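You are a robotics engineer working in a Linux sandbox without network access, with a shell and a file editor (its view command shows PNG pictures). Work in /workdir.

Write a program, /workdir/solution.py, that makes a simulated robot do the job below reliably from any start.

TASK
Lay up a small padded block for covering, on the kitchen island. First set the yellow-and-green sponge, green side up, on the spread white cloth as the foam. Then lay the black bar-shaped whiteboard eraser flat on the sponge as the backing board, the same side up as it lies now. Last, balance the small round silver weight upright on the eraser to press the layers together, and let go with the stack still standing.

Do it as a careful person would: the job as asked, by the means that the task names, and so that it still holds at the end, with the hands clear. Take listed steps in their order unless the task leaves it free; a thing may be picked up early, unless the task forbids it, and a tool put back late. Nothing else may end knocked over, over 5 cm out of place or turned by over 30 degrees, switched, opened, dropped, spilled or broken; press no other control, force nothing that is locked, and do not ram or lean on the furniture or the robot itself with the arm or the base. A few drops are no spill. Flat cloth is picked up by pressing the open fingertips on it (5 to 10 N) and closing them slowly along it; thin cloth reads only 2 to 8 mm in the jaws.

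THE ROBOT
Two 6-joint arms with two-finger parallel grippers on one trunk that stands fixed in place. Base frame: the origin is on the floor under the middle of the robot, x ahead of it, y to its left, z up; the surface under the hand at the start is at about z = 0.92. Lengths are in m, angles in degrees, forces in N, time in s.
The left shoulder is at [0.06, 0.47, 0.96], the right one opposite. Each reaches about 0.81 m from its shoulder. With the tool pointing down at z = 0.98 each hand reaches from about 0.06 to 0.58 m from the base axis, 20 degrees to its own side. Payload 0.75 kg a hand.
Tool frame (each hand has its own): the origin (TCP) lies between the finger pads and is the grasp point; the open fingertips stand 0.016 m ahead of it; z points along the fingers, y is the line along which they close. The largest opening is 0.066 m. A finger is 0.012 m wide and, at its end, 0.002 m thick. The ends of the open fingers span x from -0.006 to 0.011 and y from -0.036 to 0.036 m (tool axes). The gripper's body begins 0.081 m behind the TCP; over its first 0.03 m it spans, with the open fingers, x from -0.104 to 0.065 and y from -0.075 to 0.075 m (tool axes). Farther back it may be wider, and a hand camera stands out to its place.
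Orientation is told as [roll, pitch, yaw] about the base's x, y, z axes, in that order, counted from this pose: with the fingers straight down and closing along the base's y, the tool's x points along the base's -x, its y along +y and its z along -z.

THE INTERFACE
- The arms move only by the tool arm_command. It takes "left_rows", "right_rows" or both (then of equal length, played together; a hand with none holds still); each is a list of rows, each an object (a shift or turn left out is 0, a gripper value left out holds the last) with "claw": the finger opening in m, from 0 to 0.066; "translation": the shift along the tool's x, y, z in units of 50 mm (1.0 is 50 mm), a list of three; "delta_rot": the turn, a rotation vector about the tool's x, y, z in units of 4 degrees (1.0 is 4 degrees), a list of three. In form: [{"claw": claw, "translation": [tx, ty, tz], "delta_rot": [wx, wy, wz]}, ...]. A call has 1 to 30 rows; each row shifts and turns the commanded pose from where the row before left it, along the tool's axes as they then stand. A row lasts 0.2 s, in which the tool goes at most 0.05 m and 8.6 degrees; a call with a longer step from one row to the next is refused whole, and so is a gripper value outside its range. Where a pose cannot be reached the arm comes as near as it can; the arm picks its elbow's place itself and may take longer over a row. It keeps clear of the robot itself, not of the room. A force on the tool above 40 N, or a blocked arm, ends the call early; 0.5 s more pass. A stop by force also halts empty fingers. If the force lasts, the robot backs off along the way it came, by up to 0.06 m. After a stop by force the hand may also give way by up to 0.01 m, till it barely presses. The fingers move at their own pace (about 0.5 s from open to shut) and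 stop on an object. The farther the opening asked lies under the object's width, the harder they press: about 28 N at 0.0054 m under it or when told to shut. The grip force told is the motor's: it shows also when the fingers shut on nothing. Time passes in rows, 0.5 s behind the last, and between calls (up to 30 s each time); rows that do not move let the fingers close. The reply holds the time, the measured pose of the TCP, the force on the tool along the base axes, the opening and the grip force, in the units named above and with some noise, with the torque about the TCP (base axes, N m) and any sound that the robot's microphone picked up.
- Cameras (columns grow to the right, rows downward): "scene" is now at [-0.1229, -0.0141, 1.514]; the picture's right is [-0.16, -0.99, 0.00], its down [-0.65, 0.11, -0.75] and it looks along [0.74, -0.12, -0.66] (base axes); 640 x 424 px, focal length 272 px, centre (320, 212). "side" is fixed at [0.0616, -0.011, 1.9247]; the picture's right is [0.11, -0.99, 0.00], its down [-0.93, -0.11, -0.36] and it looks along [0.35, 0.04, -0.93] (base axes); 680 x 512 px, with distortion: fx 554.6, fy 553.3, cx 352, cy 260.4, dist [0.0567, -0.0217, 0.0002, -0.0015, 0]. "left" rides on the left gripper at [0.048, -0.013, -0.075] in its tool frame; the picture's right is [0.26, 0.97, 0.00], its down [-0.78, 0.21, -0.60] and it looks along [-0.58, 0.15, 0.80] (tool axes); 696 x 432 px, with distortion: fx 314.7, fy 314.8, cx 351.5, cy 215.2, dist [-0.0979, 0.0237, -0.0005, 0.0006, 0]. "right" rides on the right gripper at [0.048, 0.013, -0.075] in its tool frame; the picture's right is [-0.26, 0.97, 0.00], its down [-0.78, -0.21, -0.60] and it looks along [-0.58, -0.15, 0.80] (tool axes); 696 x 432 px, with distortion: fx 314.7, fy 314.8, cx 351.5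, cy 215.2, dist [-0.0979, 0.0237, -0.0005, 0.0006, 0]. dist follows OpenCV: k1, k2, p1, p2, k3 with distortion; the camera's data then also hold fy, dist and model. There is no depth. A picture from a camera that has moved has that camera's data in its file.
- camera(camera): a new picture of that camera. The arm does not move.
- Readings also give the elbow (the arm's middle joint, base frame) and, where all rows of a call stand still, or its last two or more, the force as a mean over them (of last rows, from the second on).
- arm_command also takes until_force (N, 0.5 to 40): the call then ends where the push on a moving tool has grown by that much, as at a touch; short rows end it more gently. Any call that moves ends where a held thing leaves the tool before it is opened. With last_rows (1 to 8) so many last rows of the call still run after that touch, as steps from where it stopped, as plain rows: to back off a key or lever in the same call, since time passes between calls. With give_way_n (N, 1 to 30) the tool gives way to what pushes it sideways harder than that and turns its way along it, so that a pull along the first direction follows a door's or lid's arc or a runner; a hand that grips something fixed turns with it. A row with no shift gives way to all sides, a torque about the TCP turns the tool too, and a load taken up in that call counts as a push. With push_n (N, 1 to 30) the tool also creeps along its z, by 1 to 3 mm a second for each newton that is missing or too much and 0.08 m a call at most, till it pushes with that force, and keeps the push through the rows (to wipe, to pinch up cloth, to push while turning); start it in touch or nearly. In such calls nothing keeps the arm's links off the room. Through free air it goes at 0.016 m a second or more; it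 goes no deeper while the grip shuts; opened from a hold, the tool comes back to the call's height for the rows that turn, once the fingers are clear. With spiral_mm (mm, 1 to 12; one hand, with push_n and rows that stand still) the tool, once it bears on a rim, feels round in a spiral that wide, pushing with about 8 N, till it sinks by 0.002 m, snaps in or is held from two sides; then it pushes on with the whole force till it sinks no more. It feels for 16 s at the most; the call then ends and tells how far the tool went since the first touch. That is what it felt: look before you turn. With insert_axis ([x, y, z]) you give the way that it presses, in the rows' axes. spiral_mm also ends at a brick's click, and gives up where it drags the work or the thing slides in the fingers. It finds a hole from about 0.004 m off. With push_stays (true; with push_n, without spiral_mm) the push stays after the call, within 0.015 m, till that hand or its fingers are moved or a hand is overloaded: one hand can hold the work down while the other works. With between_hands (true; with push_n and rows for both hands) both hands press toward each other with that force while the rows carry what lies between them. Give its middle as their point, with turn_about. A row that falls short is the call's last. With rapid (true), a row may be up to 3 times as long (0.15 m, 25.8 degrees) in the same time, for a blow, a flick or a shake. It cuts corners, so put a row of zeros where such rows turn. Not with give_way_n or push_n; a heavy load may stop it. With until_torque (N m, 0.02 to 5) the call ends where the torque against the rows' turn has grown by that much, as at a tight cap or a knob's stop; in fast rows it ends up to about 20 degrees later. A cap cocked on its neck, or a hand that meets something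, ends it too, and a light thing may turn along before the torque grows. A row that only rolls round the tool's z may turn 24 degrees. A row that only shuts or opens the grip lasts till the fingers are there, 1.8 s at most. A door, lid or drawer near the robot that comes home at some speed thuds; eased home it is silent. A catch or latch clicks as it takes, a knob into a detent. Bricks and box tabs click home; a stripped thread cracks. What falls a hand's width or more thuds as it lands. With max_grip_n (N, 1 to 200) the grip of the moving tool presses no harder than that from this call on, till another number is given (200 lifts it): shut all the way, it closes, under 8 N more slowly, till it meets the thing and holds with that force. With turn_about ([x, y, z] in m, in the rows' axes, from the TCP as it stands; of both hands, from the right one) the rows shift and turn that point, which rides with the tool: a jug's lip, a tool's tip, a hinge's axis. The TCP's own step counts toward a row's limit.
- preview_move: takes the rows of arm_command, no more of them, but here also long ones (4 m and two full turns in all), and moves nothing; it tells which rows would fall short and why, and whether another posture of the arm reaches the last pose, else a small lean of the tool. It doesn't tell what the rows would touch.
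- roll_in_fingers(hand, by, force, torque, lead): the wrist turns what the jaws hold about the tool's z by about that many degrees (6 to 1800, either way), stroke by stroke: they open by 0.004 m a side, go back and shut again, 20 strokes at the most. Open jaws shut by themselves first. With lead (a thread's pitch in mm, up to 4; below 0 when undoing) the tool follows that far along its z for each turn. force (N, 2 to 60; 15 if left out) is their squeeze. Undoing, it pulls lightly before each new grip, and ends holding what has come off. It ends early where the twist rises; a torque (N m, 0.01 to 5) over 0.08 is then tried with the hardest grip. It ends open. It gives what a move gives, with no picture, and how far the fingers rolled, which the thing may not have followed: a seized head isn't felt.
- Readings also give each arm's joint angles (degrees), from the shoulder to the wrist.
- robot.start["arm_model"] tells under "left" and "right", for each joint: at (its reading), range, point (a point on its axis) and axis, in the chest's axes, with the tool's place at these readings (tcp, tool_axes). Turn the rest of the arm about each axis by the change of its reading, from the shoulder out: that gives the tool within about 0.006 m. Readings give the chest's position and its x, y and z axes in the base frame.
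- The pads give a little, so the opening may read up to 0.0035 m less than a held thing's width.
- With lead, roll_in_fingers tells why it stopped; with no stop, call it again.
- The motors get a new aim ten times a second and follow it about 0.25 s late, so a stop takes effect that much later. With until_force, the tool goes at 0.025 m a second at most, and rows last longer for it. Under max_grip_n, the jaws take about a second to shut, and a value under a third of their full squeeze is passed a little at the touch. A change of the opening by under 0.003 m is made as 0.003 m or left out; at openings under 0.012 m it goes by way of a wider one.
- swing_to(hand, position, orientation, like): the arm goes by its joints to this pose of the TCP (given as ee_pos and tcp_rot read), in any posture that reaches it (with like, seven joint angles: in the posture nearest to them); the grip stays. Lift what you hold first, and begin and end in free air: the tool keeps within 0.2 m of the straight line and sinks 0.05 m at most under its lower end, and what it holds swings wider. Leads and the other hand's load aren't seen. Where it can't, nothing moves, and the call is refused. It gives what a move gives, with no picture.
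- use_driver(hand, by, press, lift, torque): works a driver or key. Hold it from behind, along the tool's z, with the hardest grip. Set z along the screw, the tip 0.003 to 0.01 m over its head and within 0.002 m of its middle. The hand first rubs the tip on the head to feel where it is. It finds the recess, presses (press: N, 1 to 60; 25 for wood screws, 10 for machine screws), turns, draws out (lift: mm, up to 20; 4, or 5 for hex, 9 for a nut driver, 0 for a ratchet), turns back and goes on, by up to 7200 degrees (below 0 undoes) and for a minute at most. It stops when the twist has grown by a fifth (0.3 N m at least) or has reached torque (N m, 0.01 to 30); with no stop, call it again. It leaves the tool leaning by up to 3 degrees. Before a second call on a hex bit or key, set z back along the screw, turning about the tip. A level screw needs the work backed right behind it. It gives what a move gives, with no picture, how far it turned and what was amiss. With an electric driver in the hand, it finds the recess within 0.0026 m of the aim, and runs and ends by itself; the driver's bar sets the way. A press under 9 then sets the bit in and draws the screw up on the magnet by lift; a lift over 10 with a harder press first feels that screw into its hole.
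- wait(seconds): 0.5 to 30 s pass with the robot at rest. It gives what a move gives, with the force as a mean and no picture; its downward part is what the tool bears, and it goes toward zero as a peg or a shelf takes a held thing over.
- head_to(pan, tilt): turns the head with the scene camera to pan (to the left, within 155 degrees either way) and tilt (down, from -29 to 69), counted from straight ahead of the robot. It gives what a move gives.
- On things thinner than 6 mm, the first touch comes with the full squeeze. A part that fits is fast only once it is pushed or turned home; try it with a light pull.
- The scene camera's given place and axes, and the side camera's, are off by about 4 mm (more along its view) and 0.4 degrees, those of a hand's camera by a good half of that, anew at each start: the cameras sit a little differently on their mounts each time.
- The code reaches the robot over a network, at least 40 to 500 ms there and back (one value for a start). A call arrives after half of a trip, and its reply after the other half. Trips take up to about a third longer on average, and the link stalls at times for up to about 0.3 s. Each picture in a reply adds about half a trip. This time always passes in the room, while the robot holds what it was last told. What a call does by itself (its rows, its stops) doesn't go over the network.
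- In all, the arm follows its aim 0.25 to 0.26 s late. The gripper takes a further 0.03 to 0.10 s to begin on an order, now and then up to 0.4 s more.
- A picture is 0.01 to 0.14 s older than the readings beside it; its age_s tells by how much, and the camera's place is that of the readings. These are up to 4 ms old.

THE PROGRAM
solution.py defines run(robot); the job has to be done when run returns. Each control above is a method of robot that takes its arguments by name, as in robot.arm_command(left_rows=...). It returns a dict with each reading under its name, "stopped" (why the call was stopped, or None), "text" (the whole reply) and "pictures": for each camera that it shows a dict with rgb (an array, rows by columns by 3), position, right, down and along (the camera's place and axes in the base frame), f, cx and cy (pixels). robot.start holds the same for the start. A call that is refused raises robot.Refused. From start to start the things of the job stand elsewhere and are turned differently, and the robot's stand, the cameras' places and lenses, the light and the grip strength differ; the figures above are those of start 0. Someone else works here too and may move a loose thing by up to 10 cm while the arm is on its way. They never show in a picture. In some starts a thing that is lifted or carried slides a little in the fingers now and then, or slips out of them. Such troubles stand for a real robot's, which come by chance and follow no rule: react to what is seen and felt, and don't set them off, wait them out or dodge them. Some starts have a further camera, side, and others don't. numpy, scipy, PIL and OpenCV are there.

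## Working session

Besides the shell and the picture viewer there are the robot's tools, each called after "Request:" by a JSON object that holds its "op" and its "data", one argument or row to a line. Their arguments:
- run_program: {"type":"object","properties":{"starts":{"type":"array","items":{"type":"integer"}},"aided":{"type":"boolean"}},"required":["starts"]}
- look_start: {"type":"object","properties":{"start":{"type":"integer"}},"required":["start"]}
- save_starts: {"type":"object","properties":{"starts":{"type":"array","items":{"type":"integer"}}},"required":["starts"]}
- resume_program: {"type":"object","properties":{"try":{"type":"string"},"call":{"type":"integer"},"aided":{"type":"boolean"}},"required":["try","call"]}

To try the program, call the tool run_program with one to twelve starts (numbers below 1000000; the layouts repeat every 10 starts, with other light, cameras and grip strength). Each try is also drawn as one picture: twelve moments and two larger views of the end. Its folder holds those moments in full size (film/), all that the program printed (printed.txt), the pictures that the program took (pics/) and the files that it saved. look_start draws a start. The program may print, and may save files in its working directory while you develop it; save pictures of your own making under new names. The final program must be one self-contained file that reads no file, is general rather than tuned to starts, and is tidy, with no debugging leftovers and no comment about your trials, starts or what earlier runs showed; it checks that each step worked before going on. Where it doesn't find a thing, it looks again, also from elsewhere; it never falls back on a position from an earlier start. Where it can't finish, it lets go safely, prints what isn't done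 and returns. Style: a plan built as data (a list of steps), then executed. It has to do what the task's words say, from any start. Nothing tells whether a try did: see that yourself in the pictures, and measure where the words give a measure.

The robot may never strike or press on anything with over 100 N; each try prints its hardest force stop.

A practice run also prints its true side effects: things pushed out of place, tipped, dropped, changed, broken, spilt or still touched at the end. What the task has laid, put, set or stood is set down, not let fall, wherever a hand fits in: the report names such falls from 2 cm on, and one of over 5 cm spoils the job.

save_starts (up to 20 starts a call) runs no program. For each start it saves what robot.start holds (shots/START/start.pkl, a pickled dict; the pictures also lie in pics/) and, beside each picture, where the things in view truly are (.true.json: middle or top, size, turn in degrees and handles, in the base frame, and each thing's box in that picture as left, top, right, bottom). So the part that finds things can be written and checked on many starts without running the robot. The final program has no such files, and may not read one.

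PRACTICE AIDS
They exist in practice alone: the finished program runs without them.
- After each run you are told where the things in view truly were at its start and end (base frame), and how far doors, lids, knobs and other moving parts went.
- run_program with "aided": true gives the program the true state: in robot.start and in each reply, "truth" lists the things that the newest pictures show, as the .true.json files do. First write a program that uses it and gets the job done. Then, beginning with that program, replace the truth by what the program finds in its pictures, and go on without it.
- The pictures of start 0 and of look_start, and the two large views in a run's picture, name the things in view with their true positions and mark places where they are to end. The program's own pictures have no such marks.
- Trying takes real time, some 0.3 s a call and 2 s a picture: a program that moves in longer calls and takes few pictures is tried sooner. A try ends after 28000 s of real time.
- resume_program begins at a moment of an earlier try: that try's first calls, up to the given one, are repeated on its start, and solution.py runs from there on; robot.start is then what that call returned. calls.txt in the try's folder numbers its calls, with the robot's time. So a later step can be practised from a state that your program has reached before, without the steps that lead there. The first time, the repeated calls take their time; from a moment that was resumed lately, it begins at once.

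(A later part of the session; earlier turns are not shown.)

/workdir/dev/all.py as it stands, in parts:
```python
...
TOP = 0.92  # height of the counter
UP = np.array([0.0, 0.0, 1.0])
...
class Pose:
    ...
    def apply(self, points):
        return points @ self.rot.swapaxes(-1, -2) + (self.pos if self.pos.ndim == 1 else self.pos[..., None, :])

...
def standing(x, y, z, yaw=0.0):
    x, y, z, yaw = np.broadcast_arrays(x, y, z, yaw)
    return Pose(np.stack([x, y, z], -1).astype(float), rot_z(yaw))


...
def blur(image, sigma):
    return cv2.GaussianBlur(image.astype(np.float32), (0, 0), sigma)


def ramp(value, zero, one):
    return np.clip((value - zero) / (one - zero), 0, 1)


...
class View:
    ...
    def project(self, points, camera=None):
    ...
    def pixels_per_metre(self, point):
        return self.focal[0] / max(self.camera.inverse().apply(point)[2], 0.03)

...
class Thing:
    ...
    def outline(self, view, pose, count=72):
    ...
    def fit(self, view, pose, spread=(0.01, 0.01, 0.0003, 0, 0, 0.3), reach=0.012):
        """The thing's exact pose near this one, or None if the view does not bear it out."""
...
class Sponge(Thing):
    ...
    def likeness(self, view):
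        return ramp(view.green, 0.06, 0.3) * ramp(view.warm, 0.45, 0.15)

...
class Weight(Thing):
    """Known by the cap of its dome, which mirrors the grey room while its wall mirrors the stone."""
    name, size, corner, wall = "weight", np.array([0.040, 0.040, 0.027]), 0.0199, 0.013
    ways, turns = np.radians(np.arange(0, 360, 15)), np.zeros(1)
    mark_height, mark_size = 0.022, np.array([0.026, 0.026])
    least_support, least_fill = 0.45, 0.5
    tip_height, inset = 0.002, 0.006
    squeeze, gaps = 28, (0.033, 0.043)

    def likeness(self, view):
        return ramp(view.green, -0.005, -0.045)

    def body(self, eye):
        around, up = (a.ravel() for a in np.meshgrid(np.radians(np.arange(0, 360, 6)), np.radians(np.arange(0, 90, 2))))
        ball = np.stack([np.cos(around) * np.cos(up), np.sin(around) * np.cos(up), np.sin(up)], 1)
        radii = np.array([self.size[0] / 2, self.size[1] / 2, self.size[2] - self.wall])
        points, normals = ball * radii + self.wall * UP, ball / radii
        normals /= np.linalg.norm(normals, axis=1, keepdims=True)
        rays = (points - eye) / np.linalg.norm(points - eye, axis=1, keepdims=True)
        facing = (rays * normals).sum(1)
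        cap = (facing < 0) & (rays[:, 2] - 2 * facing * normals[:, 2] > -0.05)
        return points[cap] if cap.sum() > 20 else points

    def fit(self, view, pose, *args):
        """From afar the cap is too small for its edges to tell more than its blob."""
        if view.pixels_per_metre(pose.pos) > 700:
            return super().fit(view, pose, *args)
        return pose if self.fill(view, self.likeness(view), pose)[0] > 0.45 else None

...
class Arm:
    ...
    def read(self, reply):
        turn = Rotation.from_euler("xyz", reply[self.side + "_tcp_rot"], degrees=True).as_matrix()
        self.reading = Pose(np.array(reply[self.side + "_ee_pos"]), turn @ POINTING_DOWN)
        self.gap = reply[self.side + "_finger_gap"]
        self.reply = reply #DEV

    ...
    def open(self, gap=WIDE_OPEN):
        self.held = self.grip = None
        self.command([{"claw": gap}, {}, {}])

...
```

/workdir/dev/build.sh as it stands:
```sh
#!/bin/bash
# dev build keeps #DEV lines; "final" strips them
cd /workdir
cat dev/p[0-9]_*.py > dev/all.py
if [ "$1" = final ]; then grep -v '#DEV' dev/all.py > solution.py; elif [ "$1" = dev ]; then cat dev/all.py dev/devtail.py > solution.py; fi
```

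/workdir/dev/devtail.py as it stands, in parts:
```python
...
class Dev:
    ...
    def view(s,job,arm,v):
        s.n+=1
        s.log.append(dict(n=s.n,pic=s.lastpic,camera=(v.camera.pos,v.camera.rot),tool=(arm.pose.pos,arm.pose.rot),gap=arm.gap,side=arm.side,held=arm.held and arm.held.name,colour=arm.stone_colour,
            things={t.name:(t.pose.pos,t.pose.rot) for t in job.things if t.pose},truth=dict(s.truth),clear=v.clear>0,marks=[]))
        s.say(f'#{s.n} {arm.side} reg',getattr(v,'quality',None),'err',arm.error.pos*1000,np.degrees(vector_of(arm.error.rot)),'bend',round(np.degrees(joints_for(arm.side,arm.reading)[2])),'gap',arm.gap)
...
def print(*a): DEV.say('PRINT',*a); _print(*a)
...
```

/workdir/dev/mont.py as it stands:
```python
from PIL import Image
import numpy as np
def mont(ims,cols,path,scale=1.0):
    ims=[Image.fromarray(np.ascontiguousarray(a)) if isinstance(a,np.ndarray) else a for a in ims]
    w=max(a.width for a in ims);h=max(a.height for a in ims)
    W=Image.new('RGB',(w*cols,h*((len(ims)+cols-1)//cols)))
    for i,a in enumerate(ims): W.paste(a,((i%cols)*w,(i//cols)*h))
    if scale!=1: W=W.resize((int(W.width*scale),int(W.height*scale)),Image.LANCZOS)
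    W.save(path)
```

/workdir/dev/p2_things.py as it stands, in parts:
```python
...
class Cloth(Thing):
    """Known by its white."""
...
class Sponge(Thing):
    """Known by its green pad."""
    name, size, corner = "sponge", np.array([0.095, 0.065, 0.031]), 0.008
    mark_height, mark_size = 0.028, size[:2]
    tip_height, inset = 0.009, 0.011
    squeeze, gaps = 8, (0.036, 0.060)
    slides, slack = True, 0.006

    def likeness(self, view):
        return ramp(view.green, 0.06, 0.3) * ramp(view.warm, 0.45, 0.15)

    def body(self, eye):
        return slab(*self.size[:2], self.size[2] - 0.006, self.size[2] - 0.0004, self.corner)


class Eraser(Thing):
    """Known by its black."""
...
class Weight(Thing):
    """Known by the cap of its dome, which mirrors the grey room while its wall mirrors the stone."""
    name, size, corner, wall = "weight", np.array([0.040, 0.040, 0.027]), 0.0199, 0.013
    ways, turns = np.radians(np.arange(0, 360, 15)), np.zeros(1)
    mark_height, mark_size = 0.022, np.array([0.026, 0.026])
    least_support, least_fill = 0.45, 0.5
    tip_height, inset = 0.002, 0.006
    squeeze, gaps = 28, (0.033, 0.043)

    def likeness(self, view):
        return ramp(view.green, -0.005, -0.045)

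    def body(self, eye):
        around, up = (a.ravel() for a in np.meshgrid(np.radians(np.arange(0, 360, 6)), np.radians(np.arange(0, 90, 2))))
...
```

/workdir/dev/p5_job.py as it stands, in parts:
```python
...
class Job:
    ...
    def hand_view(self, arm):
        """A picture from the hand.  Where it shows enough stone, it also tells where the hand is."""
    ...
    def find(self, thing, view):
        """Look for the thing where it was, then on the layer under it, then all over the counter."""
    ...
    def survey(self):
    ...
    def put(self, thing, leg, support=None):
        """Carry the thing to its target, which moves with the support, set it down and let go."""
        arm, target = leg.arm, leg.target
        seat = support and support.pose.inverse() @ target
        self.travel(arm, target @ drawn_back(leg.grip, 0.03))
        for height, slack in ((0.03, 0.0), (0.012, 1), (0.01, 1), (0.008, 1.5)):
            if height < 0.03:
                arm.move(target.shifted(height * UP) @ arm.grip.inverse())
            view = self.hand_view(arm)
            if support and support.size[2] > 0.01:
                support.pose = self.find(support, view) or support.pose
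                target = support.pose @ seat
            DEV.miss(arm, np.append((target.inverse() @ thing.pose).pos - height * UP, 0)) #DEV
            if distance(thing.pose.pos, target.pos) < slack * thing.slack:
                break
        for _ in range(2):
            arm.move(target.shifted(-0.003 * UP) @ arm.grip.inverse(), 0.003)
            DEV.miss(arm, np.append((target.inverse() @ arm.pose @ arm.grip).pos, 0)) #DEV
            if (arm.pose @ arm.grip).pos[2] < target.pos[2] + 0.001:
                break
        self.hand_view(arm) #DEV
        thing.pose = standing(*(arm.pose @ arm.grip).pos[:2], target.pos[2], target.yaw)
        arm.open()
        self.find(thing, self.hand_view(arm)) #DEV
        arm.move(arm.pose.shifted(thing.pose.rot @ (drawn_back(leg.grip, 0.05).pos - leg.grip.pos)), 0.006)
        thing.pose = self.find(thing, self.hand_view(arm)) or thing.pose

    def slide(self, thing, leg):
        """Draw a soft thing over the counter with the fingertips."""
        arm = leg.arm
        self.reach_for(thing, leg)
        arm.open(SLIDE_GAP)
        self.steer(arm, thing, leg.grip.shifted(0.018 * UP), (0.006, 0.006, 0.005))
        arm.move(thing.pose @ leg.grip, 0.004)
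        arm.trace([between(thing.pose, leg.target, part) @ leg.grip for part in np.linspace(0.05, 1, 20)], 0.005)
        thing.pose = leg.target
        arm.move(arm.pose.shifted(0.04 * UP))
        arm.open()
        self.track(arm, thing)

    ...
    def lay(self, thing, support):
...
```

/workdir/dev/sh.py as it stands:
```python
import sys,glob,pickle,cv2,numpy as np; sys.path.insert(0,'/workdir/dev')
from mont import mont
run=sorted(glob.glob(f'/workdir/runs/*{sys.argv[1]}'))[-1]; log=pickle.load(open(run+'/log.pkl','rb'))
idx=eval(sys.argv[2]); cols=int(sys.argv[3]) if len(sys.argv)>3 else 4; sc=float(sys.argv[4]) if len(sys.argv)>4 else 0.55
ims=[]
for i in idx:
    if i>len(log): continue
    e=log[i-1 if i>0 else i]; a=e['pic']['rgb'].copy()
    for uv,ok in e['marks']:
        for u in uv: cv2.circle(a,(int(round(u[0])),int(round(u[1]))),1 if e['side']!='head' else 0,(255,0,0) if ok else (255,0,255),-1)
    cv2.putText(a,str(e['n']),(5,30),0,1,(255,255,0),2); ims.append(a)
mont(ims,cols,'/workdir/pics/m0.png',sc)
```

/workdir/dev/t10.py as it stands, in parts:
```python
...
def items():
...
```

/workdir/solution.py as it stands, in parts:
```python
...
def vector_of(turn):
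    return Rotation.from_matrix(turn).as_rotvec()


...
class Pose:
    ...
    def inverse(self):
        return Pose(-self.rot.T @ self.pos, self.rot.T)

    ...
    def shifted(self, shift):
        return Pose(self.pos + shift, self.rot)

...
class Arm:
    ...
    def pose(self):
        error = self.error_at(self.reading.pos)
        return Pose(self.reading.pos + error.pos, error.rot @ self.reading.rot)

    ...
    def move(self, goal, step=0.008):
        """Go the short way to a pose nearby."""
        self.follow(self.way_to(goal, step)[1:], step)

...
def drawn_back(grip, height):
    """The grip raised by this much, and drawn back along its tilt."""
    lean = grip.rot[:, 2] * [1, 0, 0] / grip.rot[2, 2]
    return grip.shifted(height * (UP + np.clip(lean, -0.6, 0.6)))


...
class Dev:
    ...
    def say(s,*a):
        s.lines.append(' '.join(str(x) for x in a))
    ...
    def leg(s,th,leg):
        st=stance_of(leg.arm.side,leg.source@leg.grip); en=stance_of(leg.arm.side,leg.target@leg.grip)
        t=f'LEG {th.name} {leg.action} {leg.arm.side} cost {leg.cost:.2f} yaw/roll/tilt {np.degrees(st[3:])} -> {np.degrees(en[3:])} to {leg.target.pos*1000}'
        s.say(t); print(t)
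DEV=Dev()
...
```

View /workdir/pics/m0.png

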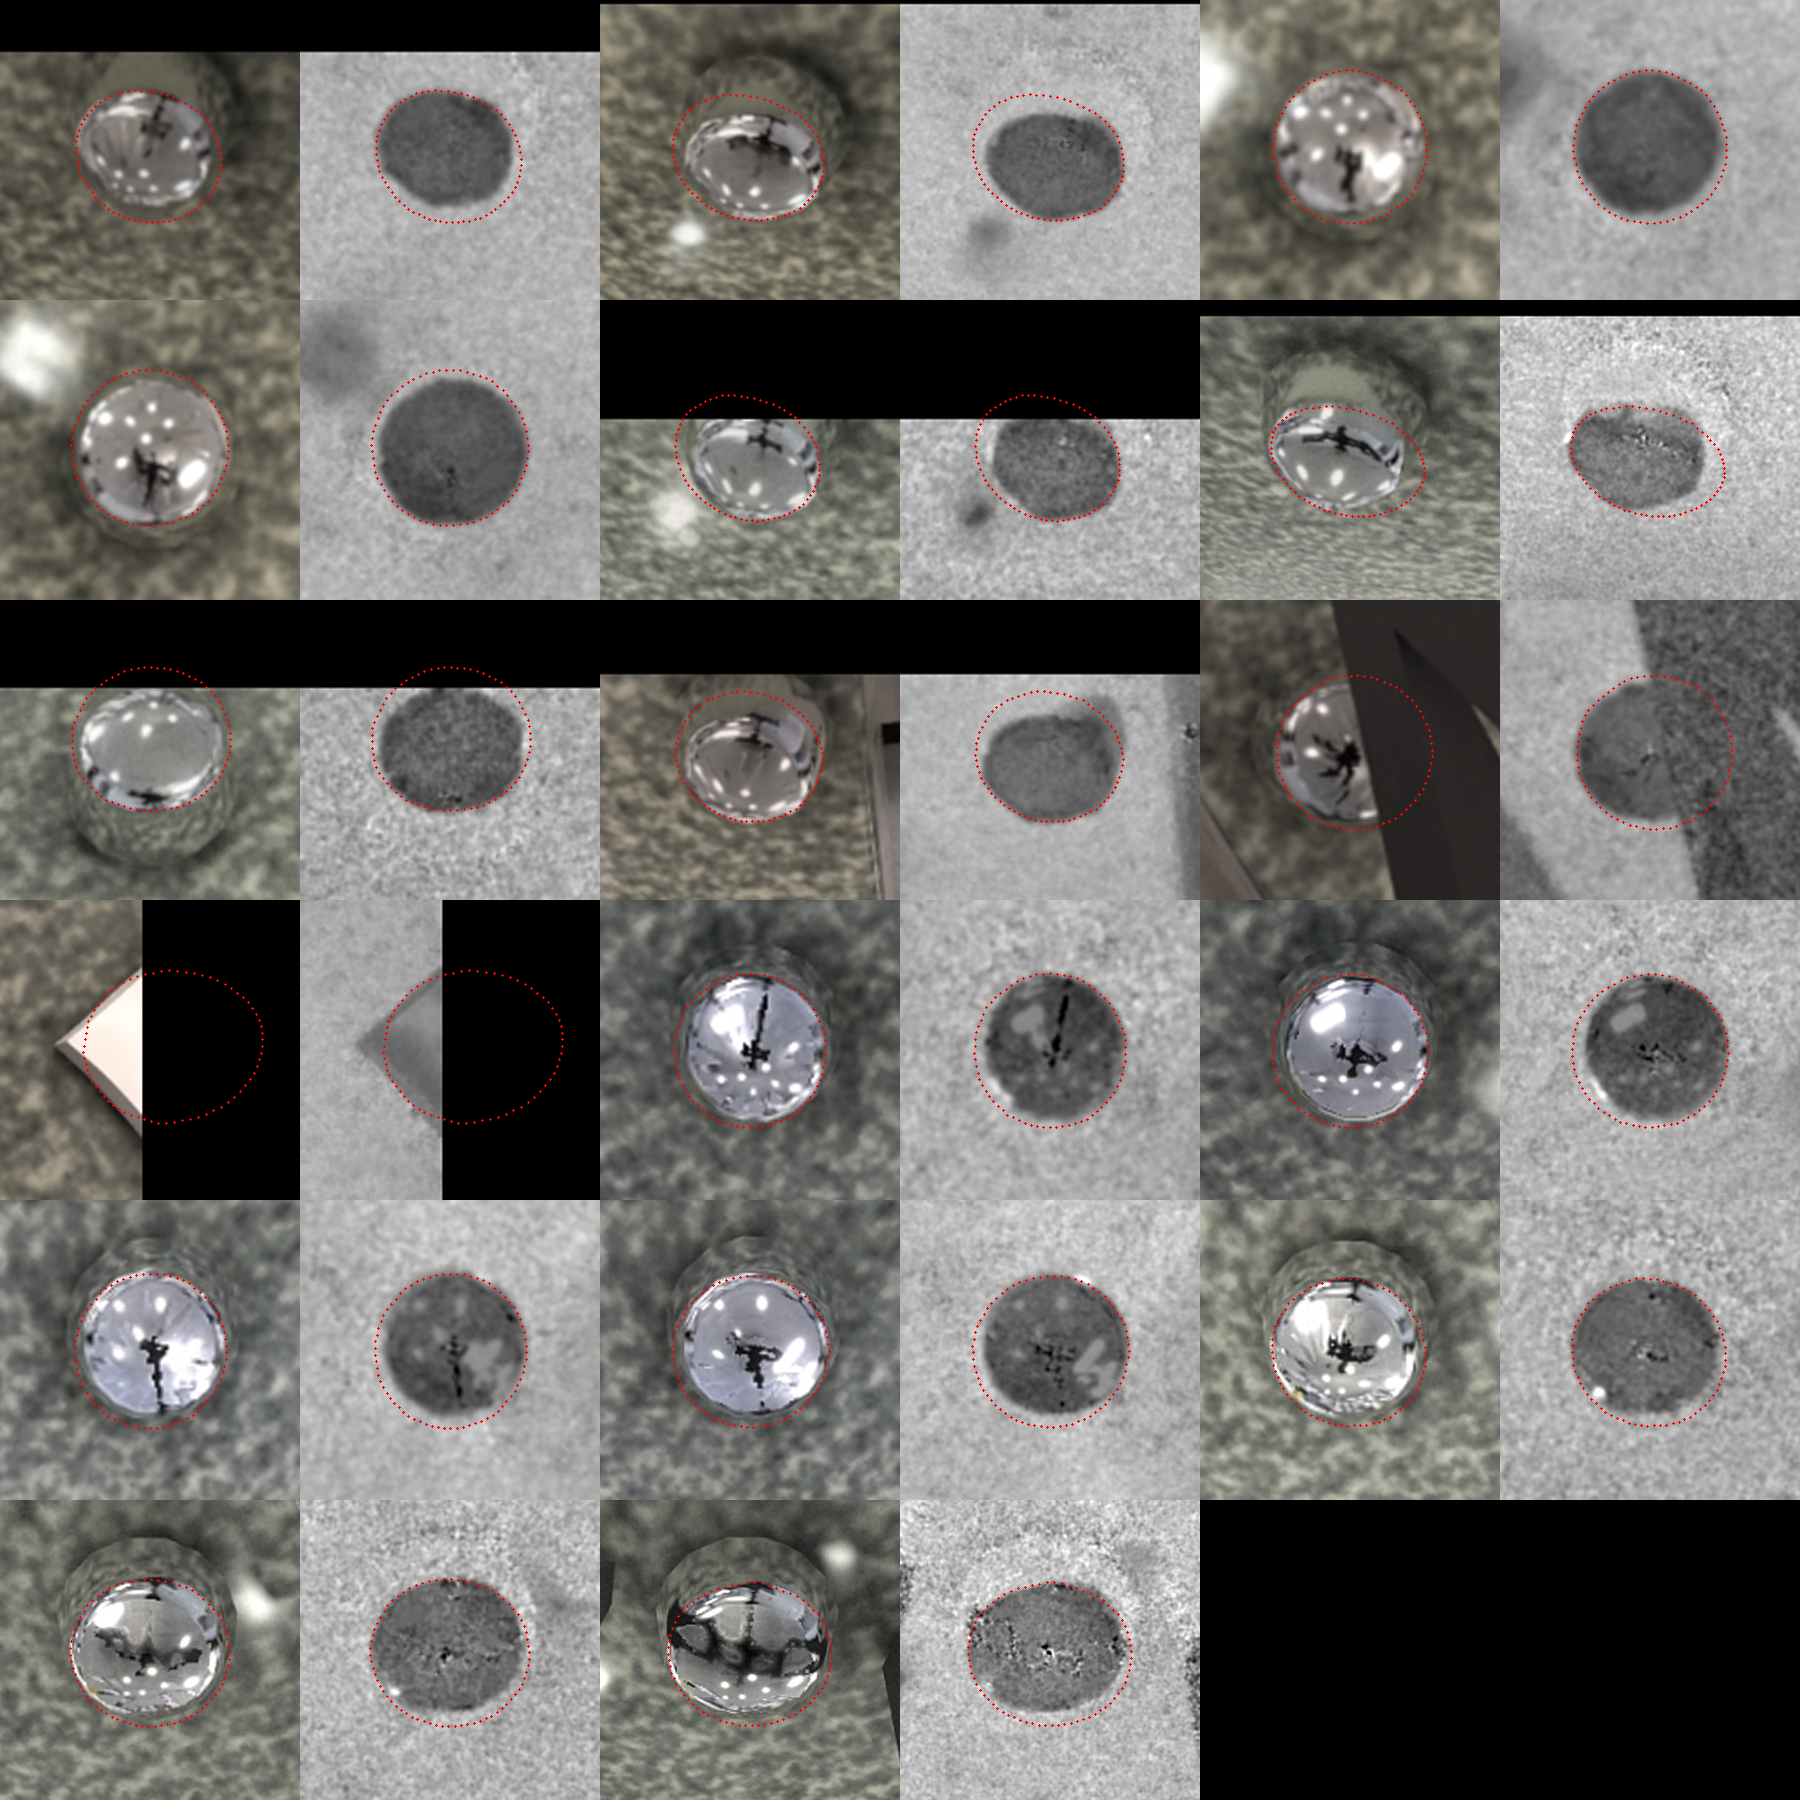

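```bash
cd /workdir; cat > dev/tw3.py <<'E'
import sys,pickle,cv2,numpy as np; sys.path.insert(0,'/workdir/dev')
from all import *
from mont import mont
np.set_printoptions(precision=2,suppress=True,linewidth=200)
data=pickle.load(open('dev/wdata.pkl','rb'))
groups={0:0,1:0,2:0,3:0,4:1,5:1,6:2,10:3,11:3,12:3,13:3,14:4,15:4,16:4}
obs=[]
for i,g in groups.items():
    k,v,pos=data[i]; c=v.project(pos+0.02*UP); m=(blur(v.green,1)<-0.025)&(v.clear>0)
    lab,n=ndimage.label(m); x,y=int(c[0]),int(max(c[1],8)); l=np.bincount(lab[max(y-6,0):y+6,x-6:x+6].ravel())[1:].argmax()+1
    mm=ndimage.binary_fill_holes(lab==l); pts=max(cv2.findContours(mm.astype(np.uint8),0,1)[0],key=len)[:,0].astype(float)
    cen=pts.mean(0); pts=pts+0.5*(pts-cen)/np.linalg.norm(pts-cen,axis=1,keepdims=True); pts=pts[pts[:,1]>4]
    obs.append((g,v,pos,pts[::max(1,len(pts)//40)]))
class W(Weight):
    def body(s,eye):
        R,wall,H,thr=s.q
        around=np.radians(np.arange(0,360,5))[:,None]; up=np.radians(np.arange(-0,90,0.25))[None]
        ball=np.stack([np.cos(around)*np.cos(up),np.sin(around)*np.cos(up),np.sin(up)+0*around],-1).reshape(-1,3)
        radii=np.array([R,R,H-wall]); points,normals=ball*radii+wall*UP,ball/radii
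        normals/=np.linalg.norm(normals,axis=1,keepdims=True)
        rays=(points-eye)/np.linalg.norm(points-eye,axis=1,keepdims=True); facing=(rays*normals).sum(1)
        cap=((facing<0)&(rays[:,2]-2*facing*normals[:,2]>thr)).reshape(72,-1)
        p=points.reshape(72,-1,3); return np.vstack([p[np.arange(72),cap.argmax(1)], p[:,::20][cap[:,::20]]])
w=W()
def res(x,free):
    w.q=q0.copy(); w.q[free]=x[:len(free)]; w.q=w.q*[.001,.001,.001,.01]; out=[]
    for g,v,pos,pts in obs:
        p=standing(*(x[len(free)+2*g:len(free)+2*g+2]/1000),TOP)
        loop=v.project(p.apply(w.outline(v,p,120)[0])).astype(np.float32)
        out+= [cv2.pointPolygonTest(loop,(float(a),float(b)),True)/v.pixels_per_metre(p.pos)*1000 for a,b in pts]
    return np.array(out)
xy=np.concatenate([np.mean([o[2][:2] for o in obs if o[0]==g],0)*1000 for g in range(5)])
for free,q0 in (([0,1,2,3],np.array([18.5,13,27,-5.])),([0,1],np.array([18.5,13,27,-5.])),([0,1,3],np.array([18.5,13,27,-5.]))):
    x0=np.concatenate([q0[free],xy])
    def jac(x,free):
        J=[]
        for i in range(len(x)):
            d=np.zeros(len(x)); d[i]=0.4 if not (i<len(free) and free[i]==3) else 3; J.append((res(x+d,free)-res(x-d,free))/(2*d[i]))
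        return np.array(J).T
    r=least_squares(res,x0,jac,args=(free,),loss='soft_l1',f_scale=0.5,max_nfev=8)
    print(free,r.x[:len(free)],r.x[len(free):]-xy,'rms',np.sqrt((r.fun**2).mean()),'med',np.median(np.abs(r.fun)))
E
time python dev/tw3.py
```

```text
[0, 1, 2, 3] [16.76 16.39 24.61 -3.48] [-0.53  0.59 -0.59  0.21 -2.77  1.98  0.16 -0.1  -2.43  1.14] rms 2.138483225391371 med 0.34745974683317055
[0, 1] [17.4  15.99] [-0.84  0.82 -1.87  0.89 -3.15  2.28  0.13 -0.11 -2.8   1.41] rms 2.255806926276425 med 0.4259902568074725
[0, 1, 3] [17.6  16.07  0.16] [-0.83  0.82 -1.88  0.89 -3.17  2.29  0.13 -0.11 -2.76  1.41] rms 2.2480073808694536 med 0.4196727953341177
real	0m18.393s
user	0m18.954s
sys	0m0.102s
```

```bash
cd /workdir/dev; python - <<'E'
s=open('p2_things.py').read()
s=s.replace('''    name, size, corner, wall = "weight", np.array([0.040, 0.040, 0.027]), 0.0199, 0.013
''','''    name, size, corner = "weight", np.array([0.040, 0.040, 0.027]), 0.0199
    dome_foot, dome_radii = 0.0163, np.array([0.0169, 0.0169, 0.0087])
''')
s=s.replace('''        radii = np.array([self.size[0] / 2, self.size[1] / 2, self.size[2] - self.wall])
        points, normals = ball * radii + self.wall * UP, ball / radii
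''','''        points, normals = ball * self.dome_radii + self.dome_foot * UP, ball / self.dome_radii
''').replace("> -0.05)","> -0.035)")
s=s.replace("ramp(view.green, 0.06, 0.3) * ramp(view.warm, 0.45, 0.15)","ramp(view.green, 0.04, 0.2) * ramp(view.warm, 0.45, 0.15)")
open('p2_things.py','w').write(s)
E
./build.sh dev; cd ..; cat > dev/tw4.py <<'E'
import sys,pickle,cv2,numpy as np; sys.path.insert(0,'/workdir/dev')
from all import *
np.set_printoptions(precision=1,suppress=True,linewidth=200)
for k,v,pos in pickle.load(open('dev/wdata.pkl','rb')):
    w=Weight(); out=[]
    for d in ([0,0,0],[.005,.003,0],[-.004,.005,0]):
        p=w.fit(v,standing(*(pos+d)[:2],TOP)); out.append((w.last,p and p.pos[:2]*1000))
    print(k,*out)
E
python dev/tw4.py
```

```text
005_0 ((0.97, 0.99, 1.0), array([583.7,  57.1])) ((0.97, 0.99, 1.0), array([583.7,  57.1])) ((0.97, 0.99, 1.0), array([583.7,  57.1]))
005_0 ((0.92, 0.94, 1.0), array([583.8,  57. ])) ((0.92, 0.94, 1.0), array([583.8,  57. ])) ((0.92, 0.94, 1.0), array([583.8,  57. ]))
005_0 ((1.0, 1.0, 1.0), array([583.9,  57. ])) ((1.0, 1.0, 1.0), array([583.9,  57. ])) ((1.0, 1.0, 1.0), array([583.9,  57. ]))
005_0 ((1.0, 1.0, 1.0), array([583.5,  56.9])) ((1.0, 1.0, 1.0), array([583.5,  56.9])) ((1.0, 1.0, 1.0), array([583.5,  56.9]))
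005_2 ((0.93, 0.84, 0.99), array([690.7, 108.3])) ((0.93, 0.84, 0.99), array([690.7, 108.3])) ((0.93, 0.84, 0.99), array([690.8, 108.3]))
005_2 ((0.81, 0.62, 1.0), array([691.8, 107.5])) ((0.81, 0.62, 1.0), array([691.8, 107.6])) ((0.81, 0.62, 1.0), array([691.8, 107.6]))
005_2 ((0.98, 0.94, 1.0), array([741.5,  64.9])) ((0.98, 0.94, 1.0), array([741.5,  64.9])) ((0.98, 0.94, 1.0), array([741.5,  64.9]))
005_4 ((0.9, 0.87, 1.0), array([660.6, 151.3])) ((0.9, 0.87, 1.0), array([660.6, 151.3])) ((0.9, 0.87, 1.0), array([660.6, 151.3]))
005_4 ((1.0, 0.97, 0.37), array([566.9, 143.3])) ((1.0, 0.97, 0.37), array([566.9, 143.3])) ((1.0, 0.97, 0.37), array([566.9, 143.3]))
005_4 ((0.61, 0.63, 0.39), array([592.3,  26.9])) ((0.61, 0.63, 0.39), array([592.3,  26.9])) ((0.61, 0.62, 0.38), array([592.3,  26.9]))
005_9 ((0.99, 0.94, 1.0), array([393.6, 199.2])) ((0.99, 0.94, 1.0), array([393.6, 199.2])) ((0.99, 0.94, 1.0), array([393.6, 199.2]))
005_9 ((1.0, 0.93, 1.0), array([393.8, 199. ])) ((1.0, 0.93, 1.0), array([393.8, 199. ])) ((1.0, 0.93, 1.0), array([393.8, 199. ]))
005_9 ((0.93, 0.87, 1.0), array([393.4, 199.1])) ((0.93, 0.87, 1.0), array([393.4, 199.1])) ((0.93, 0.87, 1.0), array([393.4, 199.1]))
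005_9 ((0.96, 0.89, 1.0), array([393.5, 199.2])) ((0.96, 0.89, 1.0), array([393.5, 199.2])) ((0.96, 0.89, 1.0), array([393.5, 199.2]))
013 ((0.86, 0.87, 1.0), array([475.7, 142.6])) ((0.86, 0.87, 1.0), array([475.7, 142.7])) ((0.86, 0.87, 1.0), array([475.7, 142.7]))
013 ((0.96, 0.8, 1.0), array([475.4, 142.9])) ((0.96, 0.8, 1.0), array([475.4, 142.9])) ((0.96, 0.8, 1.0), array([475.4, 142.9]))
013 ((0.86, 0.61, 1.0), array([475.1, 142.5])) ((0.86, 0.61, 1.0), array([475.1, 142.5])) ((0.86, 0.61, 1.0), array([475.1, 142.6]))
```

```bash
cd /workdir/dev; python - <<'E'
s=open('p2_things.py').read()
s=s.replace("least_support, least_fill = 0.45, 0.5","least_support, least_fill = 0.7, 0.45")
s=s.replace("tip_height, inset = 0.009, 0.011","tip_height, inset = 0.016, 0.008")
open('p2_things.py','w').write(s)
s=open('p5_job.py').read()
a=s.index("        self.hand_view(arm) #DEV\n        thing.pose = standing"); b=s.index('    def slide(self')
s=s[:a]+'''        self.hand_view(arm) #DEV
        thing.pose = standing(*(arm.pose @ arm.grip).pos[:2], target.pos[2], target.yaw)
        self.let_go(arm, thing, leg.grip)

    def let_go(self, arm, thing, grip):
        arm.open()
        self.find(thing, self.hand_view(arm)) #DEV
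        arm.move(arm.pose.shifted((thing.size[2] - thing.tip_height + 0.006) * UP), 0.005)
        self.find(thing, self.hand_view(arm)) #DEV
        arm.move(arm.pose.shifted(thing.pose.rot @ (drawn_back(grip, 0.035).pos - grip.pos)))
        thing.pose = self.find(thing, self.hand_view(arm)) or thing.pose

'''+s[b:]
open('p5_job.py','w').write(s)
E
./build.sh dev
cat > exp3.py <<'E'

def _run(robot):
    cloth, sponge, eraser, weight = things = [Cloth(), Sponge(), Eraser(), Weight()]
    job = Job(robot, things); job.survey()
    def corners(): 
        t=DEV.truth['sponge']; return np.array(t['centre'])*1000, round(t['top_z']*1000-956)
    def let_go(arm,thing,grip):
        arm.open(); job.hand_view(arm); c0=corners(); out=[]
        for h in (0.008,0.007,0.007,0.03):
            arm.move(arm.pose.shifted(h*UP),0.005); v=job.hand_view(arm); c=corners()
            p=thing.fit(v,thing.pose,(0.004,0.004,0.004,0.1,0.1,0.1))
            out.append(f"{c[0]-c0[0]} top {c[1]}")
            DEV.say('  6dof',thing.last,p and ((thing.pose.inverse()@p).pos*1000,np.degrees(vector_of(thing.pose.rot.T@p.rot))),c[0]-c0[0],c[1])
        print('REL',thing.tip_height,*out)
        thing.pose=job.find(thing,v) or thing.pose
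    job.let_go=let_go
    job.lay(sponge,cloth)
    for k in range(7):
        sponge.tip_height=(0.016,0.019)[k%2]
        try: job.lay(sponge,cloth)
        except Trouble as t: print(t); break
E
cat exp3.py >> ../solution.py; sed -i 's/s.say(t); print(t)/s.say(t)/' ../solution.py
```

```text
(no output)
```

Request:
{"op": "run_program", "data": {
  "starts": [7,9],
  "aided": true
}}

```text
start 7: the program ran to its end; ended at 59 s after 35 calls; force stops 0; side effects: sponge is still touched; picture: runs/014_start7/film.png
truly, at the start (base frame, m): sponge middle [0.496, -0.306, 0.936]; dish cloth middle [0.523, -0.082, 0.923], its own corners [[0.41, 0.007, 0.924], [0.431, -0.189, 0.923], [0.629, -0.168, 0.923], [0.607, 0.028, 0.923]], 100% lying open; whiteboard eraser middle [0.337, -0.159, 0.933], turned 25.0 degrees; napkin weight middle [0.47, 0.133, 0.933], turned -18.0 degrees; squeezed lime wedge middle [0.464, -0.52, 0.952], turned -90.0 degrees; squeezed lime wedge middle [0.494, -0.58, 0.952], turned -40.0 degrees; butcher block board middle [0.424, -0.645, 0.932], turned -90.0 degrees; squeezed lime wedge middle [0.464, -0.64, 0.952], turned 10.0 degrees
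truly, at the end (base frame, m): sponge middle [0.503, -0.103, 0.997]; dish cloth middle [0.523, -0.082, 0.923], its own corners [[0.41, 0.007, 0.924], [0.431, -0.189, 0.923], [0.629, -0.168, 0.923], [0.607, 0.028, 0.923]], 100% lying open; whiteboard eraser middle [0.337, -0.159, 0.933], turned 25.0 degrees; napkin weight middle [0.47, 0.133, 0.933], turned -18.0 degrees; squeezed lime wedge middle [0.464, -0.52, 0.952], turned -90.0 degrees
REL 0.016 [-1.  0.  0.] top 1 [-1.  0.  0.] top 1 [-1.  0.  2.] top 6 [-3.  0. 31.] top 33
the sponge is not where it was

start 9: the program ran to its end; ended at 69 s after 43 calls; force stops 0; side effects: sponge is still touched; picture: runs/014_start9/film.png
truly, at the start (base frame, m): sponge middle [0.46, -0.014, 0.936]; dish cloth middle [0.573, 0.168, 0.923], its own corners [[0.46, 0.257, 0.924], [0.481, 0.061, 0.923], [0.679, 0.082, 0.923], [0.657, 0.278, 0.923]], 100% lying open; whiteboard eraser middle [0.333, -0.071, 0.933], turned 121.0 degrees; napkin weight middle [0.392, 0.202, 0.933], turned -61.0 degrees; squeezed lime wedge middle [0.481, -0.27, 0.952], turned -90.0 degrees; squeezed lime wedge middle [0.511, -0.33, 0.952], turned -40.0 degrees; butcher block board middle [0.441, -0.395, 0.932], turned -90.0 degrees; squeezed lime wedge middle [0.481, -0.39, 0.952], turned 10.0 degrees
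truly, at the end (base frame, m): sponge middle [0.573, 0.165, 0.943]; dish cloth middle [0.573, 0.167, 0.923], its own corners [[0.46, 0.256, 0.924], [0.482, 0.06, 0.923], [0.679, 0.081, 0.923], [0.657, 0.277, 0.923]], 100% lying open; whiteboard eraser middle [0.333, -0.071, 0.933], turned 121.0 degrees; napkin weight middle [0.392, 0.202, 0.933], turned -61.0 degrees; butcher block board middle [0.441, -0.395, 0.932], turned -90.0 degrees; squeezed lime wedge middle [0.481, -0.39, 0.952], turned 10.0 degrees; squeezed lime wedge middle [0.511, -0.33, 0.952], turned -40.0 degrees; squeezed lime wedge middle [0.481, -0.27, 0.952], turned -90.0 degrees
REL 0.016 [0. 1. 0.] top 1 [0. 1. 0.] top 1 [0. 1. 0.] top 1 [0. 1. 0.] top 1
the sponge is not where it was
```

```bash
cd /workdir; cut -c1-200 runs/014_start7/dev.txt | sed -n '22,60p'; echo; cut -c1-200 runs/014_start9/dev.txt | tail -32; python dev/sh.py start7 'range(9,17)' 4 0.6; cp pics/m0.png pics/m1.png;  python dev/sh.py start9 'range(12,24)' 4 0.6
```

```text
   held sponge (0.61, 0.99, 0.8) (array([ 2.2, -0.1, -5.8]), array([-0.2, -3.9,  0.4]))
#8 right reg (92, 94) err [11.5  5.7  1.5] [ 1.9 -2.  -2.8] bend 47 gap 0.0407
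   miss [-10.6  -2.3   4.3] 0.0
   held sponge (0.6, 0.99, 0.8) (array([ 3.4, -0.3, -6.2]), array([-0.1, -3.8,  0.3]))
#9 right reg (89, 103) err [11.8  4.9  1.6] [ 1.9 -2.  -2.8] bend 46 gap 0.0407
   miss [ 1.  -1.2  0.4] 0.0
   miss [ 2.  -0.7 -0.4] 0.0
   held sponge (0.69, 0.99, 0.78) (array([ 3. , -0.3, -1. ]), array([-0.1, -2.7,  0.5]))
#10 right reg (101, 113) err [12.1  4.7  1.3] [ 1.9 -2.1 -2.9] bend 49 gap 0.041
#11 right reg (131, 150) err [11.9  5.2  1.6] [ 1.9 -2.  -2.9] bend 49 gap 0.0661
#12 right reg (142, 155) err [11.8  5.3  1.6] [ 1.9 -2.  -2.9] bend 47 gap 0.0661
  6dof (1.0, 1.0, 0.98) (array([ 0.8,  0.3, -0.1]), array([-0.2, -0.6, -0.9])) [-1.  0.  0.] 1
#13 right reg (140, 150) err [11.8  5.3  1.4] [ 1.9 -2.1 -2.9] bend 46 gap 0.0661
  6dof (1.0, 1.0, 1.0) (array([ 0.8,  0.4, -0.2]), array([-0.1, -0.6, -0.8])) [-1.  0.  0.] 1
#14 right reg (148, 158) err [11.7  5.6  1.3] [ 1.8 -2.1 -2.9] bend 44 gap 0.0661
  6dof (0.96, 1.0, 1.0) (array([1.4, 0.8, 2.1]), array([-2.2, -2.8,  1.9])) [-1.  0.  2.] 6
#15 right reg (155, 180) err [11.7  5.2  1. ] [ 1.9 -2.1 -2.6] bend 39 gap 0.0661
  6dof (0.0, 0.98, 0.93) None [-3.  0. 31.] 33
PRINT REL 0.016 [-1.  0.  0.] top 1 [-1.  0.  0.] top 1 [-1.  0.  2.] top 6 [-3.  0. 31.] top 33
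   found sponge (0.42, 1.0, 0.98) None vs truth None scores [0.75, 0.75]
LEG sponge stack right cost 0.67 yaw/roll/tilt [  0.   0. -30.] -> [ -0.   0. -30.] to [533.1 -74.  924.9]
#16 right reg (123, 130) err [10.7  5.5  2.5] [ 2.1 -2.1 -2.6] bend 58 gap 0.0661
   found sponge (0.35, 1.0, 0.95) None vs truth None scores [0.55, 0.53, 0.53, 0.52]
PRINT the sponge is not where it was

   held sponge (0.65, 0.97, 0.8) (array([ 1.4,  0.2, -5. ]), array([ 0.3, -2.1, -0.5]))
#9 left reg (48, 53) err [ 5.3 -0.2 -2.5] [ 2.2  0.9 -2.4] bend 61 gap 0.0426
   miss [-2.8 -0.1 -1.4] 0.0
   miss [0.9 0.2 1. ] 0.0
   held sponge (0.76, 0.98, 0.78) (array([ 1.3,  0.1, -2.4]), array([ 0.4, -2. , -0.4]))
#10 left reg (54, 67) err [ 5.3  1.5 -2.6] [ 2.   0.9 -2.7] bend 61 gap 0.0426
#11 left reg (83, 99) err [ 6.5  1.6 -2.6] [ 2.   1.  -2.7] bend 61 gap 0.0655
#12 left reg (110, 122) err [ 5.8  0.6 -2.6] [ 2.   0.9 -2.5] bend 60 gap 0.0655
  6dof (1.0, 0.99, 0.97) (array([-0.8,  0.2,  0.5]), array([-0.2, -0.4, -0.6])) [0. 1. 0.] 1
#13 left reg (123, 143) err [ 6.   0.4 -2.7] [ 2.1  0.9 -2.5] bend 59 gap 0.0655
  6dof (0.96, 1.0, 0.99) (array([-0.9,  0. ,  0.4]), array([-0.3, -0.4, -0.7])) [0. 1. 0.] 1
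#14 left reg (141, 161) err [ 5.8  0.4 -2.7] [ 2.1  0.9 -2.4] bend 58 gap 0.0655
  6dof (1.0, 1.0, 0.98) (array([-0.9, -0.2,  0.1]), array([-0.3, -0.4, -0.8])) [0. 1. 0.] 1
#15 left reg (197, 212) err [ 5.5  0.6 -2.9] [ 2.1  0.9 -2.3] bend 54 gap 0.0655
  6dof (1.0, 1.0, 0.86) (array([-0.3, -0.1, -0.3]), array([ 0.1,  0.4, -0.7])) [0. 1. 0.] 1
PRINT REL 0.016 [0. 1. 0.] top 1 [0. 1. 0.] top 1 [0. 1. 0.] top 1 [0. 1. 0.] top 1
   found sponge (1.0, 1.0, 0.85) (array([580.1, 165.5, 924.7]), -31.3) vs truth [ 4.1 -3.5] scores None
LEG sponge stack left cost 0.44 yaw/roll/tilt [ -1.1   0.  -25. ] -> [ -0.   0. -25.] to [579.  164.  924.9]
#16 left reg (191, 218) err [ 5.2  1.  -2.5] [ 1.9  0.8 -2.4] bend 56 gap 0.0655
   found sponge (1.0, 1.0, 1.0) (array([579.5, 165.8, 924.8]), -31.2) vs truth [ 3.5 -3.2] scores None
#17 left reg (163, 190) err [ 4.7 -0.  -2.9] [ 1.9  0.6 -2.6] bend 50 gap 0.0655
   found sponge (0.96, 1.0, 0.93) (array([579.8, 165.6, 925. ]), -31.3) vs truth [ 3.8 -3.4] scores None
   miss [-0.4 -2.   1.7] 0.3
#18 left reg (176, 205) err [ 4.9 -0.2 -2.8] [ 1.9  0.6 -2.6] bend 49 gap 0.0655
   found sponge (0.96, 1.0, 0.94) (array([579.7, 165.4, 925. ]), -31.3) vs truth [ 3.7 -3.6] scores None
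   miss [ 0.   0.4 -2.2] 0.2
#19 left reg (168, 201) err [ 5.  -0.5 -2.9] [ 1.9  0.6 -2.6] bend 52 gap 0.0655
   found sponge (1.0, 1.0, 0.97) (array([579. , 165.7, 925.3]), -31.3) vs truth [ 3.  -3.3] scores None
   miss [1.9 0.8 2.1] 0.4
#20 left reg (128, 146) err [ 5.   0.4 -2.1] [ 2.   0.9 -2.4] bend 54 gap 0.0655
   found sponge (0.31, 1.0, 0.95) None vs truth None scores [0.84]
PRINT the sponge is not where it was
```

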